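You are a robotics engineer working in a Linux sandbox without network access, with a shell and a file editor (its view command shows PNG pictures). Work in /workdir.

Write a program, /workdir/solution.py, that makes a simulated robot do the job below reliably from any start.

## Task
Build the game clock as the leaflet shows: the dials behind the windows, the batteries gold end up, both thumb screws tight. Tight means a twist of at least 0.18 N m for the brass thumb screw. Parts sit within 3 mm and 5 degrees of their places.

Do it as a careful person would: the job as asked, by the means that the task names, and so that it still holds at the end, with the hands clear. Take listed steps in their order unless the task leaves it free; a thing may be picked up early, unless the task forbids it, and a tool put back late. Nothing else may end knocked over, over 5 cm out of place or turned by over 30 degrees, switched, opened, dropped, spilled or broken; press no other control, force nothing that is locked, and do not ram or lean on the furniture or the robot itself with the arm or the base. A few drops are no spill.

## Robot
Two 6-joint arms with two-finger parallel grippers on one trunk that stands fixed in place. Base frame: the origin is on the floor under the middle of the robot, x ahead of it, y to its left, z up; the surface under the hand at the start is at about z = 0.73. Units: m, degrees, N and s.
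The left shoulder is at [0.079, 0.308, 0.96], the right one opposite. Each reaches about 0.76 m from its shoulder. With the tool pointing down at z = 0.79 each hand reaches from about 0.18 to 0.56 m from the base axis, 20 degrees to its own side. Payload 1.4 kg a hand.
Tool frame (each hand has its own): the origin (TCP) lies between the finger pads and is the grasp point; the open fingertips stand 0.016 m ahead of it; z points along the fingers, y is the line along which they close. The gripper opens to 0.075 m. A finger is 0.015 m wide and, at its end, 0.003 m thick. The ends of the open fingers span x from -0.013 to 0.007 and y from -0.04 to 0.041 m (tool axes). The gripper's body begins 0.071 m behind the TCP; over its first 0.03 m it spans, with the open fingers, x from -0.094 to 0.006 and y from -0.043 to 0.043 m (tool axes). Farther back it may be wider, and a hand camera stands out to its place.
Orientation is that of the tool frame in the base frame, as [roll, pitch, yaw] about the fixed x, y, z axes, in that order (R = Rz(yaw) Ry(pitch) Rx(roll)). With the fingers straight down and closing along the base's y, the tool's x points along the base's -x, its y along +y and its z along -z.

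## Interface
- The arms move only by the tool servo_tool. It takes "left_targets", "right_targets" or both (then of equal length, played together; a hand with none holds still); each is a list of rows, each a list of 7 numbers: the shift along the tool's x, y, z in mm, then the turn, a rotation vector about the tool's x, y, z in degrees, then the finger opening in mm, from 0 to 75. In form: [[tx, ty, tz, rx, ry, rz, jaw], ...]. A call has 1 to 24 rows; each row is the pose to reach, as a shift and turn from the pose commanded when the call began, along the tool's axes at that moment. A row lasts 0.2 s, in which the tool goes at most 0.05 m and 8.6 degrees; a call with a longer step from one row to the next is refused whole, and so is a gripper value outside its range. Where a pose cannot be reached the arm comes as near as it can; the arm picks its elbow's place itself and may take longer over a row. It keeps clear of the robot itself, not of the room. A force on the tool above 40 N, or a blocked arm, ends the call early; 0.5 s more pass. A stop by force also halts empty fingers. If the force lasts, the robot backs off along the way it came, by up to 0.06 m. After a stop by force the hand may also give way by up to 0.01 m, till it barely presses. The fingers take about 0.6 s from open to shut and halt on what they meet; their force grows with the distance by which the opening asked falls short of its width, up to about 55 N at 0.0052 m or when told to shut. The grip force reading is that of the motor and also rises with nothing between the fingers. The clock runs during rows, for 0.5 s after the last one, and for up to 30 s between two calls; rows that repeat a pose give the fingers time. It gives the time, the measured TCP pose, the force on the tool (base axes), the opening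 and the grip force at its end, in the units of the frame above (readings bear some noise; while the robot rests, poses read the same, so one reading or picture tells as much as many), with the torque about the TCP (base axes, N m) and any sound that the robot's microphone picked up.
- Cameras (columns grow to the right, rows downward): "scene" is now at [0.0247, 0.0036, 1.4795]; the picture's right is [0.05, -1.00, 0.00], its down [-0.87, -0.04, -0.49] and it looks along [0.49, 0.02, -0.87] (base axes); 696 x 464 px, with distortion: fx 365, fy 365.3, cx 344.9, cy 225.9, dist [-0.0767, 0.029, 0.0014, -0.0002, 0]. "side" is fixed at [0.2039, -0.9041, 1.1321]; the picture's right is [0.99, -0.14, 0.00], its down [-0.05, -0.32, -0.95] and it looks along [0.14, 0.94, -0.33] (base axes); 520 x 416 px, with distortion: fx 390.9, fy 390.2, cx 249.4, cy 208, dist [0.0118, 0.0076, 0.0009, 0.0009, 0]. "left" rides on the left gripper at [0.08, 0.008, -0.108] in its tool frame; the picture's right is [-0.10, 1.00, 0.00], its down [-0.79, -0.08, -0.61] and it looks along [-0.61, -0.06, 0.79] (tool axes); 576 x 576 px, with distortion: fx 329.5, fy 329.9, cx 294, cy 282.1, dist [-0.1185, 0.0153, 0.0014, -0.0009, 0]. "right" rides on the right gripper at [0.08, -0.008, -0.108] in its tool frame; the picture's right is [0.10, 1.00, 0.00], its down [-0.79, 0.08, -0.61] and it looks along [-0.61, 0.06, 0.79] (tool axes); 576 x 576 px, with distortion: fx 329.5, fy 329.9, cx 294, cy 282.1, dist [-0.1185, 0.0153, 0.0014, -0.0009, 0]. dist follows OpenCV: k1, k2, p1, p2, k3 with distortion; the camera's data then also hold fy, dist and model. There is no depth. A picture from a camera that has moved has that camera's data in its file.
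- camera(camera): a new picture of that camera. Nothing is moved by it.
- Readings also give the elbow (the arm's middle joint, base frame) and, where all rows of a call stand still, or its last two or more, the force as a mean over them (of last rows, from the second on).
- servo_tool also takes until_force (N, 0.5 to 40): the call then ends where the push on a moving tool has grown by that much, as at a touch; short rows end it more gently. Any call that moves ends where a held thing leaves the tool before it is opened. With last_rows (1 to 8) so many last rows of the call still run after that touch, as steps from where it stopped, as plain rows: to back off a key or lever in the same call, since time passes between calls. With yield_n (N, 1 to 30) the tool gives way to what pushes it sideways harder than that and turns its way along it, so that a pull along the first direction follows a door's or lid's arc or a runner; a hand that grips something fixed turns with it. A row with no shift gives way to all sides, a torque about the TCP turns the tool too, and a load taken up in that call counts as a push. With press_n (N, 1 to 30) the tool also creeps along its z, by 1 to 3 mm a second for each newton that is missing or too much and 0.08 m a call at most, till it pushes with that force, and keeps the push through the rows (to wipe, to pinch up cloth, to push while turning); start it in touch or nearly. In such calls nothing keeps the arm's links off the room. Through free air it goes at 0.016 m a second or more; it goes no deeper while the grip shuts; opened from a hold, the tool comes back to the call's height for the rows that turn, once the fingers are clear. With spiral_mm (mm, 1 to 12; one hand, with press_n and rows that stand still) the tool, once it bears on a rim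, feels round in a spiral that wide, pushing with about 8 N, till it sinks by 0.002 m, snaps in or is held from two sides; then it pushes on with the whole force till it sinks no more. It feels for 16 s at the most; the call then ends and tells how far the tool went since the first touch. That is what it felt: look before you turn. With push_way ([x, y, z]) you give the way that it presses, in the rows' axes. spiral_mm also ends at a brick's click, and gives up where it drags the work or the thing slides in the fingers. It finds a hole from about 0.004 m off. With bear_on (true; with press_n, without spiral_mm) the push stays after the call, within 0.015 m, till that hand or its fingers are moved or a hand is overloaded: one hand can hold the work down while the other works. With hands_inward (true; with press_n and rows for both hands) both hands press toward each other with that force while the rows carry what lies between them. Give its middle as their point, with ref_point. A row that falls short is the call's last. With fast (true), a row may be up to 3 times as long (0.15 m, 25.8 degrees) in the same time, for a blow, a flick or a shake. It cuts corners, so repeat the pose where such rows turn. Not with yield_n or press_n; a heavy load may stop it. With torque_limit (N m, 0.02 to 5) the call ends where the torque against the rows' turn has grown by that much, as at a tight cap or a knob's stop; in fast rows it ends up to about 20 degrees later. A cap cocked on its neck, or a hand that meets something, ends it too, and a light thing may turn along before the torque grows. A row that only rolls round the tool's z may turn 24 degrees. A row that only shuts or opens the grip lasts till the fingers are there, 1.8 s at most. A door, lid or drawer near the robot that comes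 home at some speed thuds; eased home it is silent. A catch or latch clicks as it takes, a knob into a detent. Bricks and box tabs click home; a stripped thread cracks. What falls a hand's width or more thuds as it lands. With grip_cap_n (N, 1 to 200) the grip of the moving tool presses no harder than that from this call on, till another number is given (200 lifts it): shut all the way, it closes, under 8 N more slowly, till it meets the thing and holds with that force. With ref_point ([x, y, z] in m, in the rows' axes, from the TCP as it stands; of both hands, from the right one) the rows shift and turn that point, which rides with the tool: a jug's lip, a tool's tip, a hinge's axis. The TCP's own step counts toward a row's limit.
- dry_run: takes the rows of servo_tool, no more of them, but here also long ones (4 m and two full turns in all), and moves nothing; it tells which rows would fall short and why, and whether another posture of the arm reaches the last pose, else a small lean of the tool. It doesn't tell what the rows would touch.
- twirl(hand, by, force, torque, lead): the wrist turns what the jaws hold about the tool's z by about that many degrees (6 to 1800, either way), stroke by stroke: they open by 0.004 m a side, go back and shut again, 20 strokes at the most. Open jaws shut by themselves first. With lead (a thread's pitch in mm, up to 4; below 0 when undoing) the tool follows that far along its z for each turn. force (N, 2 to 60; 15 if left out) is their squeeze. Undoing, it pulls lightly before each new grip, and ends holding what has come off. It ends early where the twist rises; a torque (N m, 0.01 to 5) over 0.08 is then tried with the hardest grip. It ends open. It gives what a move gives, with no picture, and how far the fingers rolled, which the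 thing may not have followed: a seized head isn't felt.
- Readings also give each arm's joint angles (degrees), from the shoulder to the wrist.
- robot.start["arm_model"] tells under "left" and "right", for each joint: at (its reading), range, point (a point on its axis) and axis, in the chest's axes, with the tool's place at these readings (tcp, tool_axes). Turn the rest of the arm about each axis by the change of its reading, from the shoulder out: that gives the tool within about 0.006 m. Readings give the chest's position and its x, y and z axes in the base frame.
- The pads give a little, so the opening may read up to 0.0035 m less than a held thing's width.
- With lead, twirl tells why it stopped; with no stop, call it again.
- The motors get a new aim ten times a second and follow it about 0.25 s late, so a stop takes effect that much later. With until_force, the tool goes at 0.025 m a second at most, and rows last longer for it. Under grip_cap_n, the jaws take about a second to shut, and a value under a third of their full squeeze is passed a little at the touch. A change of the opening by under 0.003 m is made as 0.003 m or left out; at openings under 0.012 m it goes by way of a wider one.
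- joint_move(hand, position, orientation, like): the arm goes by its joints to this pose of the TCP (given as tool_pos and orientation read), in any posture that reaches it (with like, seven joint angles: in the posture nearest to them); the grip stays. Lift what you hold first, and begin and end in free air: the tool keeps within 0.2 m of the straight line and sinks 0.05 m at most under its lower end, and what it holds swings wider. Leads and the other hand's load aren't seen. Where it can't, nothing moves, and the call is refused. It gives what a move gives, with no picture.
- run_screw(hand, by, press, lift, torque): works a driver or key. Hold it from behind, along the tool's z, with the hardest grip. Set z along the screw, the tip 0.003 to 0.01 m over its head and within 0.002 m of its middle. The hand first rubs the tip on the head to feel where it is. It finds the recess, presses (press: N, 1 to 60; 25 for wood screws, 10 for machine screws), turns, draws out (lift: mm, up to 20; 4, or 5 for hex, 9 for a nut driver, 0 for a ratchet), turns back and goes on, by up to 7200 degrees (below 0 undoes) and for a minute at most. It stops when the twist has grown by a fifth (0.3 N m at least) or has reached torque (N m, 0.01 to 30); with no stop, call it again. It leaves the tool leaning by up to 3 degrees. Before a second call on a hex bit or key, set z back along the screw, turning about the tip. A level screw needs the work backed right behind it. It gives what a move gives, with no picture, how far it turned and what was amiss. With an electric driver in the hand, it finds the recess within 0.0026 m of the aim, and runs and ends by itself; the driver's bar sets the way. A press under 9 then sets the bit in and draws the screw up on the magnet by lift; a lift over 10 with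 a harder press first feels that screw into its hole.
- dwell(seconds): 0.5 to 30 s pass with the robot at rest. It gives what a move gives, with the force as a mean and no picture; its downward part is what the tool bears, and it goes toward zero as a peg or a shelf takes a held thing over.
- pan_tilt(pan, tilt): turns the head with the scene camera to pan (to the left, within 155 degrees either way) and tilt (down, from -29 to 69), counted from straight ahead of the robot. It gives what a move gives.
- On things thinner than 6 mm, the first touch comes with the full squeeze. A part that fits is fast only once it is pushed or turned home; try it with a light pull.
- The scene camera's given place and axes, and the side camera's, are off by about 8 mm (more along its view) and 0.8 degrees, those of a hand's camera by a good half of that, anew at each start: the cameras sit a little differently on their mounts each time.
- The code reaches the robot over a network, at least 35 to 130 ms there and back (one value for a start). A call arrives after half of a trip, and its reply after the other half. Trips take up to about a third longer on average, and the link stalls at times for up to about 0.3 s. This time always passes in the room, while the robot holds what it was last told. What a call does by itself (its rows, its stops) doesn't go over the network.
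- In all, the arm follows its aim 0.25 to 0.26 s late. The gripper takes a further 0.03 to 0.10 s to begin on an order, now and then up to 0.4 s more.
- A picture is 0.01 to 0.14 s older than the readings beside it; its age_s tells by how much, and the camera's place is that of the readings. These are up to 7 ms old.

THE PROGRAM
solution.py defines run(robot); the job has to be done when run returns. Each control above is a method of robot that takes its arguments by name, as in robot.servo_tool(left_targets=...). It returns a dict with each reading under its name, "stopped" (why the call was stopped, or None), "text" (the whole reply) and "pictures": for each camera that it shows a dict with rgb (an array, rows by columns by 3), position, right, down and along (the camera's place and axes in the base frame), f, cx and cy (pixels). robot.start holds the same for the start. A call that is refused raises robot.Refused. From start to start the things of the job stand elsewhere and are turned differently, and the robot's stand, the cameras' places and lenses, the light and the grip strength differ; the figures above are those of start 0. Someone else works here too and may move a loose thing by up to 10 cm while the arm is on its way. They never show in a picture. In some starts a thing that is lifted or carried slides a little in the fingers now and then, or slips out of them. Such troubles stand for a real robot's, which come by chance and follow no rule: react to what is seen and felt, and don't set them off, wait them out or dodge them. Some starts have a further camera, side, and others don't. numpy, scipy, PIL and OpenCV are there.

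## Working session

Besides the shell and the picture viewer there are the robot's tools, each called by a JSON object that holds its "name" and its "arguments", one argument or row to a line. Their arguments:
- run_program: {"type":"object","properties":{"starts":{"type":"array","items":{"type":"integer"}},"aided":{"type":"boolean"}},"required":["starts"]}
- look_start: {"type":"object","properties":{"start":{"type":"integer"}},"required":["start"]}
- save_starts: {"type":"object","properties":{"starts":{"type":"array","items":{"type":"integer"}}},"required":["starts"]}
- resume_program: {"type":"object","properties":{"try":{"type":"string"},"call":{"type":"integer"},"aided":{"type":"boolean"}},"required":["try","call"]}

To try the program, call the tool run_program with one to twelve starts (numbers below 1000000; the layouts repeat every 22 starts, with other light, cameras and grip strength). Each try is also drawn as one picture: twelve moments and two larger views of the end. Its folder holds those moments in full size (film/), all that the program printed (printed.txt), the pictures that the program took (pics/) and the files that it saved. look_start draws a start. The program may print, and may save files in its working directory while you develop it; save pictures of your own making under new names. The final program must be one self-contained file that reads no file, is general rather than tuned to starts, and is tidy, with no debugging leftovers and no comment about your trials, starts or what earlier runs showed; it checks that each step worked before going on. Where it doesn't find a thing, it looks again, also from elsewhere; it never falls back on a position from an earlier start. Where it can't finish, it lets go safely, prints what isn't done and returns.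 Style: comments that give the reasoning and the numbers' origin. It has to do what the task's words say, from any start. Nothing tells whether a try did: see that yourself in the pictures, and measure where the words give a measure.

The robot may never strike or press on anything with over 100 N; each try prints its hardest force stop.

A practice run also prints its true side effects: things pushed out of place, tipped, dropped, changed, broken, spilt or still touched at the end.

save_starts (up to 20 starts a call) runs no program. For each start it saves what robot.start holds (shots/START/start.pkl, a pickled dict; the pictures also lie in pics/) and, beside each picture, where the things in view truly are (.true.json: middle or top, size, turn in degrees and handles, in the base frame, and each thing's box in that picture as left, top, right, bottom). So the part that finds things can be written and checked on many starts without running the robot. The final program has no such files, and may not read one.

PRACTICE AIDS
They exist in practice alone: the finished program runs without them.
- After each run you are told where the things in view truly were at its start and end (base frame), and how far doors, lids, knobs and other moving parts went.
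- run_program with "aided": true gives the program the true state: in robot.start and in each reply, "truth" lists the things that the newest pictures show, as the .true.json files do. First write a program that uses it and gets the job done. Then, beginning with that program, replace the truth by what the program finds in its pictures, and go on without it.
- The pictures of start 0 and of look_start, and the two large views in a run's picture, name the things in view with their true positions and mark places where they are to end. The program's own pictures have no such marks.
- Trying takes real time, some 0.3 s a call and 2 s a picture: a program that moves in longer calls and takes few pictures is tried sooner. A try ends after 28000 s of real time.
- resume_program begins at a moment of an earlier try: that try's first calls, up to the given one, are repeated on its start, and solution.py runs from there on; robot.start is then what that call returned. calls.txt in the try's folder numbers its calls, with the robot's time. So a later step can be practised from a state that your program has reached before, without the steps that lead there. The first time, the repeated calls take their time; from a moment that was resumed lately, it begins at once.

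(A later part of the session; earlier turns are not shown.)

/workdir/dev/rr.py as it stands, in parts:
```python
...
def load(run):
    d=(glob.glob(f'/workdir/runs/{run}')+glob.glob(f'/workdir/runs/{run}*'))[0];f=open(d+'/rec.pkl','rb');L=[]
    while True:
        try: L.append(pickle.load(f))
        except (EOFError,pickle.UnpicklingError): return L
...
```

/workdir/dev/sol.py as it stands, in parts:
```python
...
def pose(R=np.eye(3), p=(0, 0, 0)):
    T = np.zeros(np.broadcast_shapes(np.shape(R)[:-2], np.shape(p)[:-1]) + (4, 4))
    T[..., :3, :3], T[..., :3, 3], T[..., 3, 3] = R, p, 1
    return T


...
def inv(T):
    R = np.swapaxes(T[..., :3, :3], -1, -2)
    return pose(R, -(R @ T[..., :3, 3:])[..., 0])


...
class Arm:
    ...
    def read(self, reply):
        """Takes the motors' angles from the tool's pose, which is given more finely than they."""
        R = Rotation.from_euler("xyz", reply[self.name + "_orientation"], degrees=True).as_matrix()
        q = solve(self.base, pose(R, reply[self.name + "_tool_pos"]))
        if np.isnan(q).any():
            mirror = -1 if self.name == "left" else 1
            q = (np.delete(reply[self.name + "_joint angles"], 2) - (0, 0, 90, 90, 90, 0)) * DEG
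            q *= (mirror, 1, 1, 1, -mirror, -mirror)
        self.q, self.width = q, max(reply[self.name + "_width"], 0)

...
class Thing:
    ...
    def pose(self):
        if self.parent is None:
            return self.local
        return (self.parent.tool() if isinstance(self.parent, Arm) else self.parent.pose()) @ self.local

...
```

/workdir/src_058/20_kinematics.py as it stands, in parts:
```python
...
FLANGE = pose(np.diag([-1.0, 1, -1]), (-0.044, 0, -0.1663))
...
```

View /workdir/v/a.png

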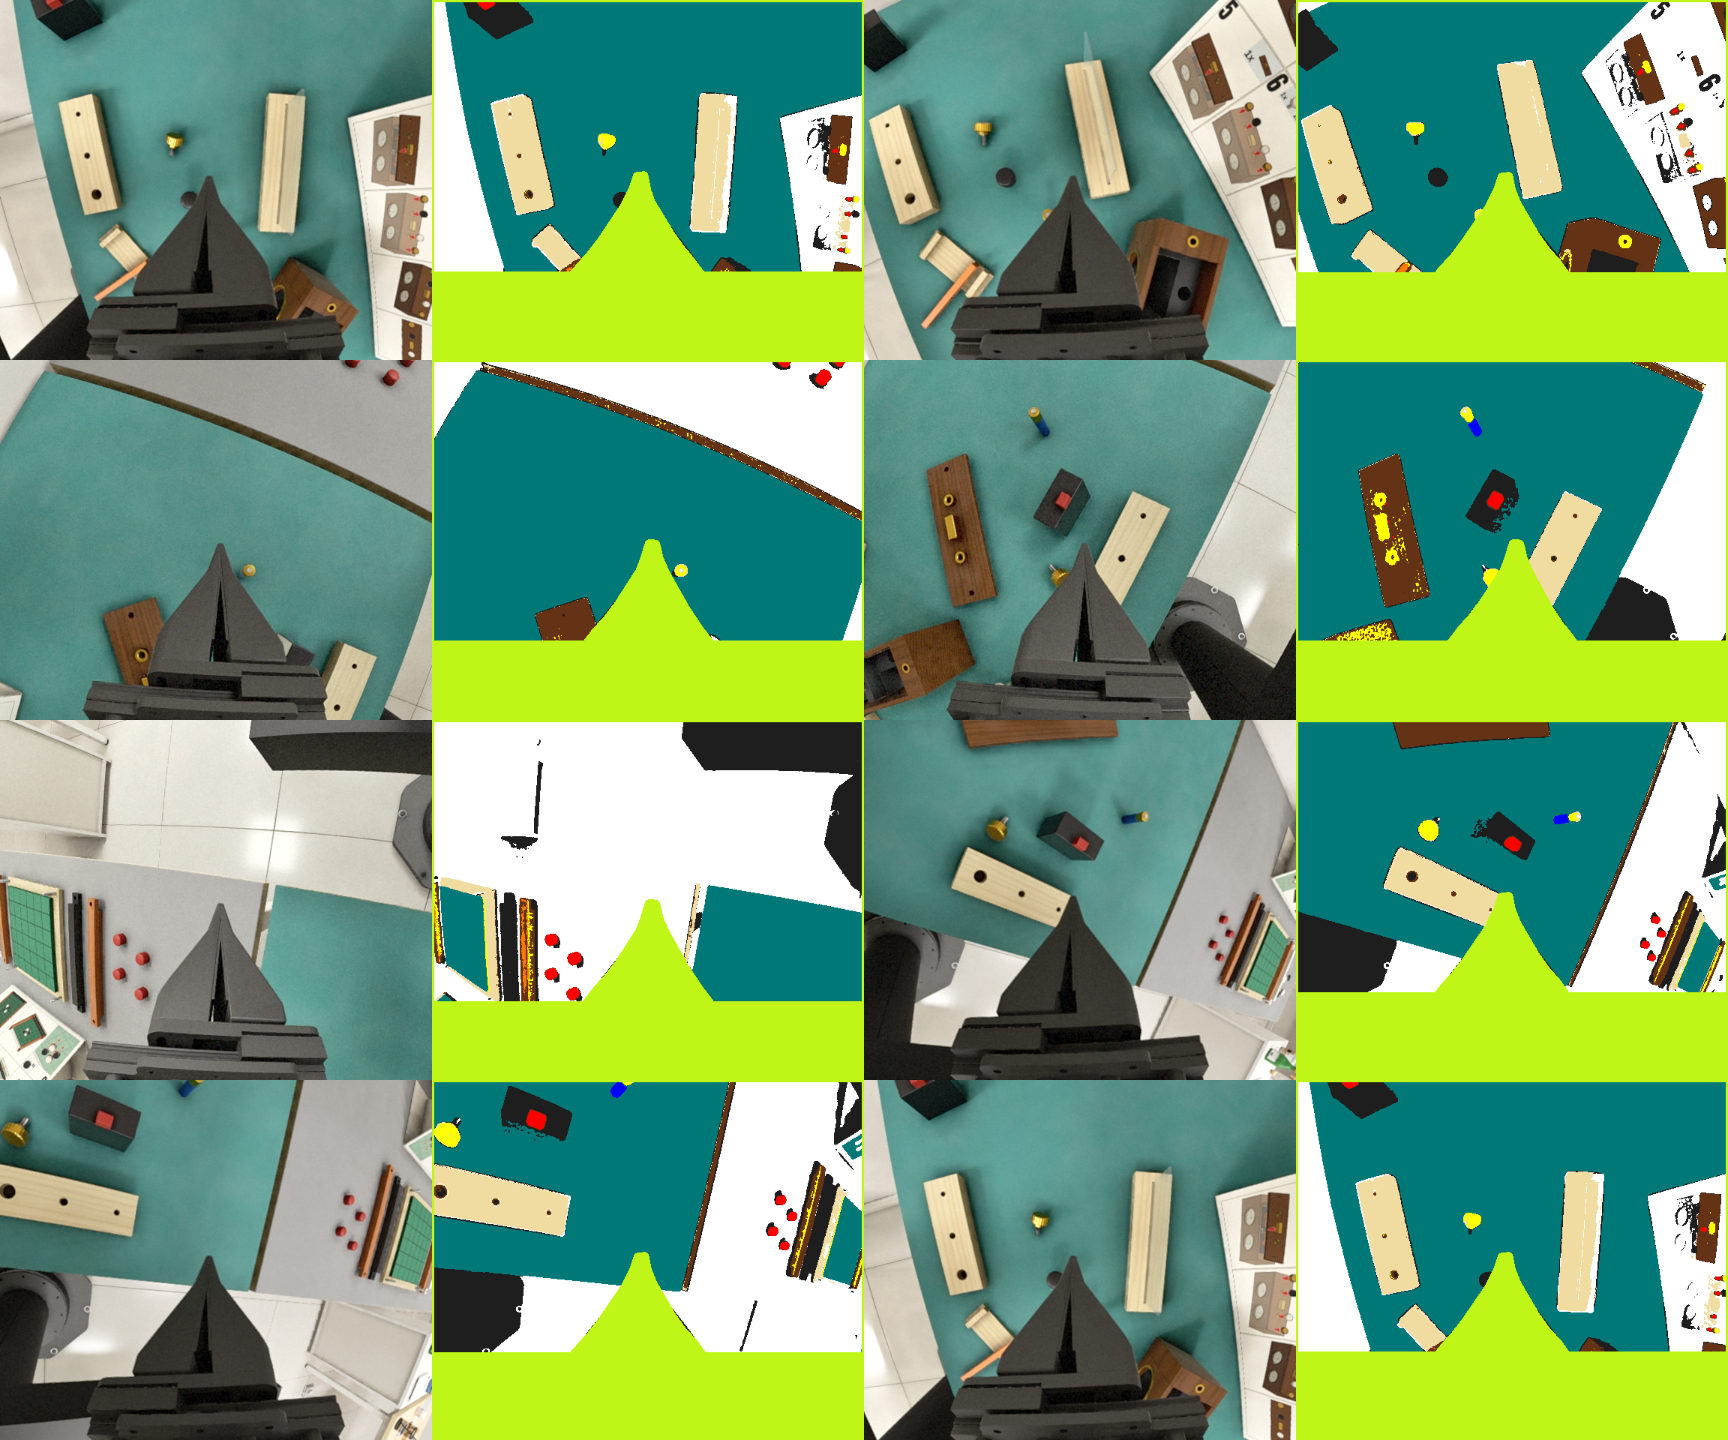

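```bash
cd /workdir; for s in 231 55 187; do echo == $s; cat runs/060_start$s/printed.txt | cut -c1-220 | head -20; ls runs/060_start$s; done; tail -12 runs/060_start231/calls.txt | cut -c1-260; cat dev/rig.py | head -90
```

```text
== 231
1x The 0 start > side
c84.pkl
calls.txt
film
film.png
log.txt
pics
printed.txt
rec.pkl
solution.py
== 55
1x The 0 start > side | 1x The 1 trouble > side | 1x The 2 25/35 > side | 1x CRASH
calls.txt
film
film.png
log.txt
pics
printed.txt
rec.pkl
solution.py
== 187
1x The 0 start > side | 1x The 1 trouble > side | 1x The 2 trouble > side | 1x The rocker is lost
c149.pkl
calls.txt
film
film.png
log.txt
pics
printed.txt
rec.pkl
solution.py
73 149.1 s servo_tool
74 150.7 s servo_tool
75 151.9 s servo_tool
76 154.9 s servo_tool
77 155.0 s camera
78 162.8 s servo_tool
79 166.8 s servo_tool
80 167.6 s joint_move
81 167.7 s camera
82 170.2 s servo_tool
83 171.0 s joint_move
84 173.4 s servo_tool
"""development wrapper: logs everything for replay, saves checkpoints for resume_program"""
import sys,pickle,time,cv2,numpy as np,traceback,glob,os
sys.path.insert(0,'/workdir/dev')
import sol
from sol import *
np.set_printoptions(precision=2,suppress=True,linewidth=200)
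LOG=open('rec.pkl','wb')
def rec(*a): pickle.dump(a,LOG);LOG.flush()
def hlog(self,what,*a):
    if what=='read': rec('read',{k:v for k,v in a[0].items() if k!='pictures'})
    elif what=='look':
        p=dict(a[0]);p['rgb']=cv2.imencode('.png',p['rgb'])[1];rec('look',self.arm.name,p,[x.side.copy() for x in self.world.arms],pickle.dumps((self.world.arms,self.world.things,self.world.P[:72+6*26,:72+6*26].astype(float),self.world.pictures,self.world.case,self.world.sought)))
    else: rec(what,self.arm.name,*a)
Hand.log=hlog
class Counted:
    def __init__(s,robot,n=0): s.robot,s.n,s.start,s.Refused=robot,n,robot.start,robot.Refused
    def __getattr__(s,k):
        def f(**kw):
            s.n+=1;return getattr(s.robot,k)(**kw)
        return f
def checkpoint(b,name):
    r=b.hands[0].robot
    for h in b.hands: h.robot=None;h.reply={k:v for k,v in h.reply.items() if k!='pictures'}
    pickle.dump((b,r.n),open('c%d.pkl'%r.n,'wb'));print('== %s | call %d look %d t %.0f cpu %.0f'%(name,r.n,b.world.pictures,b.active.reply['time_s'],time.process_time()))
    for h in b.hands: h.robot=r
Builder.mark=checkpoint
def restore(robot,path):
    b,n=pickle.load(open(path,'rb'));r=Counted(robot,n) if robot else None
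    for h in b.hands: h.robot=r
    for t in b.world.things:
        t.shape=SHAPES[t.kind]
        t.jarred=getattr(t,'jarred',True)
        if not hasattr(t,'speed'): t.speed,t.track=np.zeros(3),None
    if not hasattr(b.world,'time'): b.world.time=max(h.reply['time_s'] for h in b.hands)
    if not hasattr(b,'placed'): b.placed=b.world.case is not None and b.site is None
    res=getattr(b.planner,'reserved',[]);old=b.seats;b.planner=Planner(b.world,b.hands);b.seats=b.planner.seats
    for s,o in zip(b.seats,old): s.thing,s.twist,s.entered=o.thing,o.twist,getattr(o,'entered',False)
    for h in b.hands: h.balks=getattr(h,'balks',0);h.snags=getattr(h,'snags',0);h.gripped=getattr(h,'gripped',h.held() and h.held().local)
    b.home=getattr(b,'home',None);b.hauls=getattr(b,'hauls',0);b.planner.reserved=res;b.vain=getattr(b,'vain',0);b.scout.lure=getattr(b.scout,'lure',1.);b.shoves=getattr(b,'shoves',4);b.world.astray=set();b.world.excused=getattr(b.world,'excused',None) or []
    return b
def begin(robot):
    rec('start',robot.start)
    return Builder(Counted(robot))
def inventory(b):
    for t in b.world.things:
        T=t.pose();print('  ',t.kind,t.belief,np.round(t.middle()*1000),'yaw %.0f tilt %.0f'%(np.arctan2(T[1,0],T[0,0])/DEG,angle_between(T[:3,2],Z)/DEG))
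def quiet(f):
    def g(*a):
        out=sys.stdout;sys.stdout=open('log.txt','w',buffering=1)
        try: f(*a)
        except Exception: traceback.print_exc(file=sys.stdout);print('CRASH')
        sys.stdout=out;L=open('log.txt').read().splitlines();T={}
        for l in L:
            if l.startswith(('Trouble','Giving','The ','CRASH')): T[l[:90]]=T.get(l[:90],0)+1
        print(' | '.join('%dx %s'%(n,l.replace('Trouble: ','')) for l,n in T.items())[:600])
    return g
@quiet
def whole(robot):
    b=begin(robot);b.attempt(b.survey);inventory(b);b.build();b.finish();checkpoint(b,'end')
@quiet
def onward(robot,path):
    b=restore(robot,path);b.build();b.finish();checkpoint(b,'end')
@quiet
def some(robot,table):
    """table: (checkpoint, number of moves); the one whose time matches is taken"""
    def when(p): return max(h.reply['time_s'] for h in pickle.load(open(p,'rb'))[0].hands)
    path,n=min(((f'/workdir/runs/{p}.pkl',n) for p,n in table),key=lambda e:abs(when(e[0])-robot.start['time_s']))
    print(path,when(path),robot.start['time_s']);b=restore(robot,path)
    for _ in range(n):
        name,move=b.next_step()
        if not name: break
        b.mark(name);b.attempt(move)
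    checkpoint(b,'end');print('The last:',b.next_step()[0])
@quiet
def until(robot,n):
    b=begin(robot);b.attempt(b.survey);inventory(b);step=b.next_step
    b.next_step=lambda:(None,None) if b.seats[n].thing else step()
    del b.next_step
    Builder._step=Builder.next_step;Builder.next_step=lambda s:(None,None) if s.seats[n].thing else s._step()
    b.build();checkpoint(b,'end')
```

```bash
cd /workdir; sed -n 1,260p src/60_motion.py
```

```text
# ----------------------------------------------------------------------------- collisions

def shut_hand():
    """The hand as spheres (x, y, z, radius) in the tool frame, the fingers as points; and the
    side to which each moves when the hand opens."""
    points = []
    for z in np.array([16, 12, 8, 4, 0, -6, -12, -20, -28, -35, -46, -52, -62]) * MM:
        far, thick = finger(z)
        count = int((FINGER_NEAR - far) / (5 * MM if z > -0.015 else 10 * MM)) + 2
        points.append(grid(np.linspace(far, FINGER_NEAR, count), (-thick, -1e-6, 1e-6, thick), [z], [0]))
    # Body, motor, and the camera on its stalk; each a few mm larger than it is.
    body = grid(np.linspace(-82, -5, 5), np.linspace(-36, 36, 5), [-85], [17])
    rest = [(-44, 0, -110, 37), (-44, 0, -140, 37), (-44, 0, -166, 42), (-85, 0, -100, 17),
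            (90, 0, -120, 19), (55, 0, -125, 18), (20, 0, -120, 20)]
    spheres = np.vstack(points + [body * MM, np.array(rest) * MM])
    return spheres[:, :3], spheres[:, 3], np.outer(np.sign(spheres[:, 1]) * (spheres[:, 3] == 0), Y)


HAND, HAND_RADII, HAND_SIDES = shut_hand()


def hand_points(width):
    return HAND + np.multiply.outer(np.divide(width, 2), HAND_SIDES)


def arm_spheres(frames):
    """The motor that stands out from the wrist, then upper arm and forearm, as spheres:
    centres (..., n, 3) and radii."""
    joints = [F[..., :3, 3] for F in frames]
    share = np.linspace(0, 1, 6)[:, None]
    links = [joints[j][..., None, :] * (1 - share) + joints[j + 1][..., None, :] * share for j in (1, 2)]
    centres = np.concatenate([apply(frames[4], [(0.072, 0, 0)])] + links, -2)
    return centres, np.r_[0.042, np.tile(np.linspace(0.048, 0.056, 6), 2)]


def nearest(points, radii, scene, cap):
    """For each row of spheres (n, m, 3): its least distance from (shape, pose) pairs, up to cap."""
    least = np.full(len(points), cap)
    for shape, T in scene:
        rows, cols = np.nonzero(norm(points - apply(T, shape.middle)) < shape.radius + radii + cap)
        local = apply(inv(T), points[rows, cols])
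        near = (np.abs(local - shape.middle) - (shape.high - shape.middle)).max(-1) < radii[cols] + cap
        np.minimum.at(least, rows[near], shape.distance(local[near]) - radii[cols[near]])
    return least


# The slab that the arms stand on and their feet, as far out as dry_run finds the robot's body.
STAND = Shape([box("dark", (-300, 158), (-520, 520), (700, 905))]
              + both(lambda s: [rod("dark", 105, (905, 1000), (60, s * 300))]))


class Hand:
    """Moves one arm, and knows what is in its way."""
    # Friction holds each joint back by about this much; both ways are learnt as it moves.
    BAND = np.array([0.25, 0.8, 0.55, 0.5, 0.45, 0.35]) * DEG
    STIFFNESS = np.array([80, 80, 80, 30, 10, 10.0])  # N m / rad, from the sag under the case

    def __init__(self, robot, world, arm):
        self.robot, self.world, self.arm = robot, world, arm
        self.other = next(a for a in world.arms if a is not arm)
        self.lag = np.array([-self.BAND, self.BAND])
        self.jaw, self.load, self.home = arm.width, 0.0, arm.q.copy()
        self.span, self.gripped = 0.0, None  # the opening and that thing's pose when it gripped what it holds
        self.balks = self.snags = 0  # how often that has since failed to go into its seat, or down on the table
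        self.reply = robot.start
        self.sync()

    def held(self):
        return next(iter(self.world.children(self.arm)), None)

    def lost_hold(self):
        """The fingers have closed further, to under half: what they held is gone."""
        return self.held() is not None and self.arm.width < self.span / 2

    # -- what is in the way

    def spheres(self, arm, q, width, carried=None):
        frames = arm.frames(q)
        load = apply(carried[1], carried[0].body) if carried else np.zeros((0, 3))
        centres, radii = arm_spheres(frames)
        points = apply(frames[-1], hand_points(width)), apply(frames[-1], load), centres
        return np.concatenate(points, -2), np.r_[HAND_RADII, np.zeros(len(load)), radii]

    def clearance(self, q, width=None, carried=None, scene=None, cap=0.03, alone=False):
        """The least distance from the surroundings, up to cap, at each of the postures q.

        carried: (shape, pose in the tool) of what the hand holds. scene: (shape, pose) pairs.
        alone: as if the other arm were parked.
        """
        world = self.world
        if scene is None:
            scene = world.obstacles()
        reached, q = room(q) > 0, np.nan_to_num(q)
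        points, radii = self.spheres(self.arm, q, self.jaw if width is None else width, carried)
        height = points[..., 2] - TABLE - radii
        aside = np.maximum(world.ground.at(world.ground.free, points) - radii, height - 0.3)
        walls = world.ground.at(world.ground.room, points) - radii
        # The fingertips may come as near to the table, or to a wall, as a part there needs them to.
        tips = (radii == 0) & (np.arange(len(radii)) < len(HAND))
        least = np.minimum(np.min([height + 3 * MM * (radii == 0), aside, walls + 10 * MM * tips], (0, 2)),
                           nearest(points, radii, scene, cap))
        least = np.minimum(least, nearest(points[:, :-12], radii[:-12], [(STAND, np.eye(4))], cap))
        if carried:
            # A load stays above the table, in case it slips out.
            middle = apply(self.arm.tool(q) @ carried[1], carried[0].middle)
            least = np.minimum(least, np.maximum(world.ground.at(world.ground.inside, middle) / 2, 7 * MM))
        if not alone:
            theirs, sizes = self.spheres(self.other, self.other.q, self.other.width)
            # Every fifth point will do, with 15 mm to spare.
            a, b = (np.flatnonzero((r > 0) | (np.arange(len(r)) % 5 == 0)) for r in (radii, sizes))
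            apart = norm(points[:, a, None] - theirs[b]) - radii[a, None] - sizes[b] - 0.015
            least = np.minimum(least, apart.min((1, 2)))
        return np.where(reached, least, -1)

    def burden(self):
        thing = self.held()
        return thing and (thing.shape, thing.local)

    # -- moving

    def take(self, reply):
        """Takes in the readings of a reply."""
        for arm in self.world.arms:
            before = arm.q
            arm.read(reply)
            self.world.moved(arm, norm(arm.q - before))
        self.reply = reply
        self.world.tick(reply["time_s"])
        self.log("read", reply)  # DEV

    def command(self, q):
        """Commands a posture near by outright. Tells whether the robot took that.

        Rows count from the last command, which is never told; and the robot cuts a command
        short without a word where the arm is nearly stretched.
        """
        name, T = self.arm.name, chain(self.arm.base, q)[-1]
        angles = Rotation.from_matrix(T[:3, :3]).as_euler("xyz", degrees=True)
        try:
            self.take(self.robot.joint_move(hand=name, position=T[:3, 3].tolist(), orientation=angles.tolist(),
                                            like=list(self.reply[name + "_joint angles"])))
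        except self.robot.Refused:
            say("  refused", __import__("sys").exc_info()[1])  # DEV
            return False
        self.aim = q
        return True

    def sync(self):
        """Commands the posture that is read or, close to the robot's body, one nearer to home."""
        self.push = np.zeros(6)
        if not any(self.command(self.arm.q + share * (self.home - self.arm.q)) for share in (0, 0.05, 0.15, 0.4)):
            raise Trouble(f"the {self.arm.name} arm is stuck")

    def send(self, aims, **options):
        """Commands these joint angles in turn, a row each, as poses of the tool."""
        rows = [self.aim]
        for aim in aims:
            step = gap(*chain(self.arm.base, np.array([rows[-1], aim]))[-1])
            count = int(max(norm(step[:3]) / 0.04, norm(step[3:]) / (7.5 * DEG))) + 1
            rows += list(np.linspace(rows[-1], aim, count + 1)[1:])
        for first in range(0, len(rows) - 1, 24):
            part = np.array(rows[first:first + 25])
            poses = chain(self.arm.base, part)[-1]
            targets = np.c_[gap(poses[0], poses[1:]) / np.repeat((MM, DEG), 3),
                            np.full(len(part) - 1, min(self.jaw / MM, 75))]
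            self.aim = part[-1]
            try:
                self.take(self.robot.servo_tool(**{self.arm.name + "_targets": targets.tolist()}, **options))
                reason = self.reply["stopped"] or "out of reach" * ("out of reach" in self.reply["text"])
            except self.robot.Refused as refusal:
                reason = str(refusal)
            if reason:
                self.sync()
                raise Stopped(f"the {self.arm.name} arm was stopped: {reason}")

    def follow(self, path, free=True, **options):
        """Takes the motors along a path, aiming ahead by friction's lag and the load's sag.

        Returns how far the joints ended short. In free air the lags are corrected by that.
        """
        path, pushes, last = np.array(path), [], self.arm.q
        if room(path).min() < -DEG:
            raise Trouble(f"a move is out of the {self.arm.name} arm's reach")
        for q in path:
            self.push = np.clip(self.push + (q - last) / (0.1 * DEG), -1, 1)
            pushes.append(self.push)
            last = q
        frames = chain(self.arm.base, path)
        sag = levers(frames, frames[-1][:, :3, 3], -Z * self.load) / self.STIFFNESS
        lags = self.lag.mean(0) + np.array(pushes) * np.diff(self.lag, axis=0) / 2
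        # The shoulder's friction grows with its load: by half of the usual for each 0.25 m.
        lags[:, 1] *= 0.3 + 0.6 * self.arm.lever(path)[:, 1]
        aims = path - sag + lags
        self.send(list(aims) + [aims[-1]], **options)
        short = path[-1] - self.arm.q
        self.arm.side = np.where(np.abs(self.push) > 0.99, self.push, self.arm.side)
        if free:
            self.learn(short)
        self.log("follow", path[-1], self.aim, self.push, self.arm.q, self.load, free)  # DEV
        return short

    def learn(self, short, gain=0.35):
        self.lag += gain * np.clip(short, -DEG, DEG) * (np.outer((-1, 1), self.push) > 0.99)

    def grip(self, width):
        """Opens or shuts the fingers; the arm keeps its aim."""
        if abs(width - self.jaw) > 0.5 * MM:
            self.jaw = width
            self.send([self.aim] * 2)

    def straight(self, start, end, step=4 * MM):
        """Motor angles along a straight line of the tool, between two true poses."""
        way = gap(start, end)
        count = int(max(norm(way[:3]) / step, norm(way[3:]) / (step * 5))) + 1
        return self.arm.angles(start @ nudge(np.outer(np.arange(1, count + 1) / count, way)), self.arm.side)

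    def glide(self, end, step=6 * MM, free=True):
        """Moves the tool straight to a true pose."""
        return self.follow(self.straight(self.arm.tool(), end, step), free)

    def raised(self, q, lift, slants=(0, 0.5, 1), spare=8 * DEG):
        """A posture with the hand about so much higher: straight up if that leaves the joints
        enough to spare, else by leaning the upper arm back, which is always possible."""
        T = self.arm.tool(q)
        inward = unit((self.arm.base[:3, 3] - T[:3, 3]) * (1, 1, 0))
        for slant in slants:
            higher = self.arm.angles(shifted(T, lift * (Z + slant * inward)))
            if room(higher) > np.clip(room(q) - DEG, 2 * DEG, spare):
                return higher
        return q - np.eye(6)[1] * lift / norm((T[:3, 3] - self.arm.base[:3, 3])[:2])

    def route(self, start, goal, carried):
        """Corner postures of a free way between two postures, or None.

        If it can, the way keeps 25 mm clear, except near its ends, where it may begin as tight
        as the ends themselves; and it passes above the tallest part (0.11 m), since someone
        may have moved one.
        """
        ends = self.clearance(np.array([start, goal]), carried=carried)
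        tips = self.arm.tool(np.array([start, goal]))[:, :3, 3]
        known = {}

        def clear(a, b, floor, margin):
            q = np.linspace(a, b, int(np.abs(b - a).max() / (2.5 * DEG)) + 3)
            away = self.arm.tool(q)[:, None, :3, 3] - tips
            if ((away[..., 2] < 0.8 * norm(away[..., :2]) - 0.02).all(1) & (away[:, 0, 2] + tips[0, 2] < floor)).any():
                return False
            if (key := a.tobytes() + b.tobytes()) not in known:
                known[key] = self.clearance(q, carried=carried)
            need = np.minimum((np.minimum(ends, 0.4 * margin) + 8 * margin * norm(away)).min(1), margin)
            return (known[key] > need - 2 * MM).all()

        # The way bows outward round the shoulder, so the last choice draws the hand in as well.
        ups, downs = ([q] + [self.raised(q, lift) for lift in (0.04, 0.09, 0.14, 0.2)] + [self.raised(q, 0.14, [1])]
                      for q in (start, goal))
        for rule in ((TABLE + 0.13, 0.025), (TABLE + 0.13, 0.012), (0, 0.012), (0, 0.006)):
            for i, j in sorted(np.ndindex(6, 6), key=lambda ij: sum(ij) + 0.1 * max(ij)):
                corners = [start, ups[i], downs[j], goal]
                if all(clear(*corners[k:k + 2], *rule) for k in (1, 0, 2)):
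                    return corners[1 + (i == 0):3] + [goal] * (j > 0)
```

```bash
cd /workdir; for s in 231 55 187 253; do echo == $s; grep -v "^==" runs/060_start$s/log.txt | cut -c1-200 | head -48; done
```

```text
== 231
The 0 start > side
rocker left cost 3.4 None tilt 33/63 skew 0 t 123.1
  look 0 True False [1.7, -0.3, 1.3, -0.3, -3.5, 0.0]
  look 1 True False [2.3, -0.1, 2.8, -0.2, -4.9, -0.0]
  look 2 True False [2.8, 0.0, 3.4, 0.4, -5.6, -0.5]
  miss [2.3, 1.3, -0.5, -0.1, 0.3, 0.1]
  miss [-2.2, -1.1, 0.1, 0.2, -0.2, 0.1]
  miss [2.8, 2.4, -0.4, -0.4, 0.4, 0.2]
  miss [-2.5, -2.3, 0.4, -0.0, -0.1, -0.1]
  width 6.6 of 8.0, 60 N
  hold True False case True [-0.6, -3.5, -0.2, 0.8, -0.3, -3.6]
  hold True False case False [0.2, 0.2, 0.2, 0.3, 0.2, 0.0]
trouble: the left arm was stopped: out of reach
== 55
  anchor [0.5, -2.0, 0.4, 0.2, 0.2, 0.2]
  anchor [-1.7, 0.2, -1.7, -0.1, -0.1, 0.1]
The 0 start > side
rocker right cost 3.6 None tilt 44/48 skew 0 t 113.6
  anchor [3.9, 0.8, 6.2, 0.1, 0.1, -0.1]
  look 0 True False [10.7, 0.4, 3.2, 1.9, -12.0, -1.6]
trouble: the rocker lies otherwise than it seemed
The 1 trouble > side
rocker left cost 3.5 None tilt 11/64 skew 0 t 135.3
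  look 0 True False [-2.0, 0.3, -0.5, 0.6, 1.2, 0.2]
  look 1 True False [-2.0, 0.4, -0.6, 1.1, 1.3, 0.4]
  look 2 True False [-2.0, 0.5, 0.2, 1.5, 0.7, 0.6]
  miss [0.6, -0.4, 0.8, -0.2, 0.0, -0.0]
  width 7.0 of 8.0, 60 N
  hold True True case False [-1.3, -0.7, -0.0, -0.7, 0.2, 0.3]
  hold True True case False [0.1, -0.3, 0.0, -0.2, 0.1, 1.5]
  down [0.4, -1.3, 0.2, 0.2, 0.2, 0.2]
  put False [0.0, 0.0, 0.0, 0.0, 0.0, 0.0]
The 2 25/35 > side
rocker right cost 3.3 None tilt 0/70 skew 0 t 215.4
  look 0 True False [-0.2, -0.1, -0.0, -0.0, 0.0, 0.0]
  anchor [1.9, 3.5, 1.8, -0.4, 0.3, -0.0]
  look 1 True False [-0.1, -0.2, -0.0, -0.0, 0.0, 0.1]
  look 2 True False [-0.2, -0.3, -0.0, -0.0, 0.0, 0.1]
  miss [1.7, 2.2, 0.6, -0.3, 0.5, 0.1]
  miss [-0.5, -1.3, 0.2, -0.1, 0.0, -0.1]
  width 7.0 of 8.0, 60 N
  hold True False case False [0.5, -1.3, -0.0, -0.6, -0.1, -1.7]
  hold False False case True [0.1, -0.1, 0.0, 0.0, -0.0, -0.0]
  down [0.5, -0.5, 1.3, -0.2, -0.3, 0.1]
  refused it found no way there; nothing moved
trouble: the right arm was stopped: out of reach
Traceback (most recent call last):
  File "/workdir/dev/sol.py", line 2567, in let_go
    hand.glide(away, 4 * MM, free=False)
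    ~~~~~~~~~~^^^^^^^^^^^^^^^^^^^^^^^^^^
  File "/workdir/dev/sol.py", line 1709, in glide
    return self.follow(self.straight(self.arm.tool(), end, step), free)
           ~~~~~~~~~~~^^^^^^^^^^^^^^^^^^^^^^^^^^^^^^^^^^^^^^^^^^^^^^^^^
  File "/workdir/dev/sol.py", line 1684, in follow
    self.send(list(aims) + [aims[-1]], **options)
    ~~~~~~~~~^^^^^^^^^^^^^^^^^^^^^^^^^^^^^^^^^^^^
  File "/workdir/dev/sol.py", line 1664, in send
    raise Stopped(f"the {self.arm.name} arm was stopped: {reason}")
sol.Stopped: the right arm was stopped: out of reach

During handling of the above exception, another exception occurred:

== 187
The 0 start > side
rocker right cost 4.2 None tilt 49/55 skew 0 t 22.1
  look 0 True False [3.1, 0.3, 1.8, 1.0, -2.7, -0.8]
  look 1 True False [2.6, 1.7, 0.8, 0.8, -4.6, -1.4]
  look 2 False False [2.7, 1.7, 0.8, 0.8, -4.7, -1.4]
trouble: the rocker is not where it was
The 1 trouble > side
rocker left cost 5.0 None tilt 29/69 skew 0 t 109.1
  look 0 True False [0.1, 0.3, 0.2, 0.8, -0.1, -0.3]
  look 1 True False [6.4, 1.9, 5.1, 10.5, -5.3, -4.9]
trouble: the rocker lies otherwise than it seemed
The 2 trouble > side
rocker left cost 3.4 None tilt 28/69 skew 0 t 128.3
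  look 0 True False [-1.7, -0.0, 0.4, 0.2, -0.4, 0.1]
  look 1 True False [-1.9, 0.1, 0.5, 0.8, -0.4, 0.5]
  look 2 True False [-1.9, 0.1, 0.5, 1.3, -0.4, 0.7]
  miss [0.1, -0.0, -0.1, -0.2, 0.0, -0.0]
  width 7.2 of 8.0, 60 N
  hold True True case False [-0.4, 0.0, -0.1, 0.5, 0.0, -0.4]
  hold True True case False [2.4, 0.2, 0.2, 0.9, 0.2, -1.4]
  down [2.0, 1.5, 1.3, 0.1, -0.1, -0.2]
  put False [0.0, 0.0, 0.0, 0.0, 0.0, 0.0]
The rocker is lost
== 253
The 0 start > side
rocker right cost 4.6 None tilt 50/57 skew 0 t 95.2
  look 0 True False [-6.4, 0.3, 7.6, 0.0, 0.0, 0.1]
trouble: the rocker lies otherwise than it seemed
The 1 trouble > side
rocker right cost 10.6 None tilt 50/57 skew 0 t 134.4
  anchor [2.5, -0.3, 1.6, 0.1, 0.2, -0.1]
  look 0 True False [0.1, 0.1, -0.1, -0.0, -0.0, 0.0]
  look 1 False False [0.1, 0.1, -0.1, -0.0, -0.0, 0.0]
  look 2 False False [0.1, 0.1, -0.2, -0.0, -0.0, 0.0]
trouble: the rocker can't be made out from above it
The 2 trouble > side
rocker left cost 6.7 None tilt 32/69 skew 0 t 164.6
  look 0 True False [2.2, -0.1, 2.7, 2.2, -3.2, -1.4]
  look 1 True False [1.9, 0.2, 2.9, 3.6, -3.0, -2.1]
  look 2 True False [1.5, 0.5, 2.8, 4.5, -2.9, -2.6]
  miss [1.5, 1.4, -0.6, -0.5, 0.1, 0.2]
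  miss [-0.3, 0.3, 0.6, -0.1, 0.0, -0.2]
  width 6.8 of 8.0, 60 N
  hold True True case True [0.2, -0.4, -0.2, -0.2, 0.1, 0.1]
  hold False True case True [-0.0, 0.0, 0.0, 0.0, -0.0, 0.0]
  down [-2.8, 1.4, 1.3, -0.0, -0.2, -0.3]
  put False [0.0, 0.0, 0.0, 0.0, 0.0, 0.0]
The 3 0/45 > FLAT
rocker left cost 5.7 None tilt 30/69 skew 0 t 219.9
  look 0 True False [-0.0, 0.1, 0.0, -0.0, 0.0, -0.0]
  look 1 True False [-0.1, -0.0, 0.0, -0.0, 0.0, -0.0]
  look 2 True False [-0.1, -0.3, 0.1, -0.0, 0.0, -0.1]
  miss [1.6, -0.2, -0.7, -0.1, 0.3, -0.2]
  width 10.8 of 12.2, 60 N
  hold True False case True [0.9, -0.1, 0.0, -0.2, 0.3, 0.1]
  hold True False case True [0.2, 0.0, 0.0, 0.0, -0.2, 0.0]
  down [-2.5, 2.3, 0.9, -0.2, -0.3, 0.3]
  put False [0.0, 0.0, 0.0, 0.0, 0.0, 0.0]
The 4 90/45 > FLAT
```

```bash
cd /workdir/dev; cat > t15.py <<'E'
from rr import *
for run in sys.argv[1:]:
    R=[x[1] for x in load(run) if x[0]=='read']
    for i,r in enumerate(R):
        if 'out of reach' in r['text']:
            print(run,i,r['text'][:420].replace('\n',' | '))
            for n in('left','right'):
                T=pose(Rotation.from_euler('xyz',r[n+'_orientation'],degrees=True).as_matrix(),r[n+'_tool_pos'])
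                print('  ',n,T[:3,3],'z',T[:3,2],'x',T[:3,0],'wrist',(T@inv(FLANGE))[:3,3],r[n+'_joint angles'])
E
python t15.py 060_start231 060_start55; grep -n "LIMIT\|RANGE" -A2 ../src/20_kinematics.py | head -20
```

```text
060_start231 60 time_s: 170.2 | left_tool_pos: [0.3605, -0.3079, 0.8213] | left_orientation: [118.9, -33.3, 44.8] | left_contact_force: [-1.5, 6.6, 1.8] | left_ft_torque: [0.03, 0.03, 0.04] | left_width: 0.0066 | left_grip_force: 59.9 | left_joint angles: [76.0, 82.2, 0.0, 42.7, -1.8, 132.5, -103.1] | left_elbow: [0.128, 0.0273, 0.9959] | left hand out of reach, approached as far as the arm can: row 5 (row 5: the arm would meet the robot's body; shor
   left [ 0.36 -0.31  0.82] z [ 0.81 -0.43 -0.4 ] x [0.59 0.59 0.55] wrist [ 0.2  -0.26  0.86] [76.0, 82.2, 0.0, 42.7, -1.8, 132.5, -103.1]
   right [ 0.28 -0.36  1.08] z [ 0.34 -0.09 -0.94] x [-0.9   0.25 -0.35] wrist [ 0.26 -0.35  1.25] [-15.1, -15.3, 0.0, 94.6, 80.1, 90.1, 0.1]
060_start55 90 time_s: 260.2 | left_tool_pos: [0.2164, 0.4559, 1.0744] | left_orientation: [180.0, 19.7, -135.1] | left_contact_force: [-0.3, 0.1, 1.4] | left_ft_torque: [0.06, -0.01, -0.01] | left_width: 0.0149 | left_grip_force: 0.0 | left_joint angles: [-44.9, -15.4, 0.0, 95.6, 80.1, 90.0, 0.0] | left_elbow: [0.0251, 0.2648, 1.215] | right_tool_pos: [0.3221, 0.0443, 0.8006] | right_orientation: [113.1, 34.2, 117.9] | right_contact_force: [1.9, 1.3, -
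   left [0.22 0.46 1.07] z [ 0.24  0.24 -0.94] x [-0.67 -0.66 -0.34] wrist [0.21 0.45 1.25] [-44.9, -15.4, 0.0, 95.6, 80.1, 90.0, 0.0]
   right [0.32 0.04 0.8 ] z [ 0.92  0.24 -0.32] x [-0.39  0.73 -0.56] wrist [ 0.19 -0.03  0.88] [65.0, 40.0, 0.0, 143.2, -64.8, 137.0, 75.1]
060_start55 92 time_s: 262.4 | left_tool_pos: [0.2164, 0.4559, 1.0744] | left_orientation: [180.0, 19.7, -135.1] | left_contact_force: [0.5, 1.0, -0.4] | left_ft_torque: [0.05, -0.01, -0.01] | left_width: 0.0149 | left_grip_force: 0.1 | left_joint angles: [-44.9, -15.4, 0.0, 95.6, 80.1, 90.0, 0.0] | left_elbow: [0.0251, 0.2648, 1.215] | right_tool_pos: [0.3219, 0.0437, 0.7932] | right_orientation: [116.8, 35.9, 120.9] | right_contact_force: [0.5, 0.1, -
   left [0.22 0.46 1.07] z [ 0.24  0.24 -0.94] x [-0.67 -0.66 -0.34] wrist [0.21 0.45 1.25] [-44.9, -15.4, 0.0, 95.6, 80.1, 90.0, 0.0]
   right [0.32 0.04 0.79] z [ 0.9   0.23 -0.37] x [-0.42  0.7  -0.59] wrist [ 0.19 -0.03  0.88] [64.7, 39.1, 0.0, 142.2, -59.7, 135.7, 74.7]
060_start55 94 time_s: 264.2 | left_tool_pos: [0.2164, 0.4559, 1.0744] | left_orientation: [180.0, 19.7, -135.1] | left_contact_force: [0.8, 1.0, 0.6] | left_ft_torque: [0.07, 0.02, -0.02] | left_width: 0.0149 | left_grip_force: 0.0 | left_joint angles: [-44.9, -15.4, 0.0, 95.6, 80.1, 90.0, 0.0] | left_elbow: [0.0251, 0.2648, 1.215] | right_tool_pos: [0.3221, 0.0434, 0.794] | right_orientation: [117.0, 36.0, 121.0] | right_contact_force: [1.2, 0.9, -3.7
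   left [0.22 0.46 1.07] z [ 0.24  0.24 -0.94] x [-0.67 -0.66 -0.34] wrist [0.21 0.45 1.25] [-44.9, -15.4, 0.0, 95.6, 80.1, 90.0, 0.0]
   right [0.32 0.04 0.79] z [ 0.9   0.23 -0.37] x [-0.42  0.69 -0.59] wrist [ 0.19 -0.03  0.88] [64.6, 38.7, 0.0, 142.2, -59.2, 135.6, 74.6]
```

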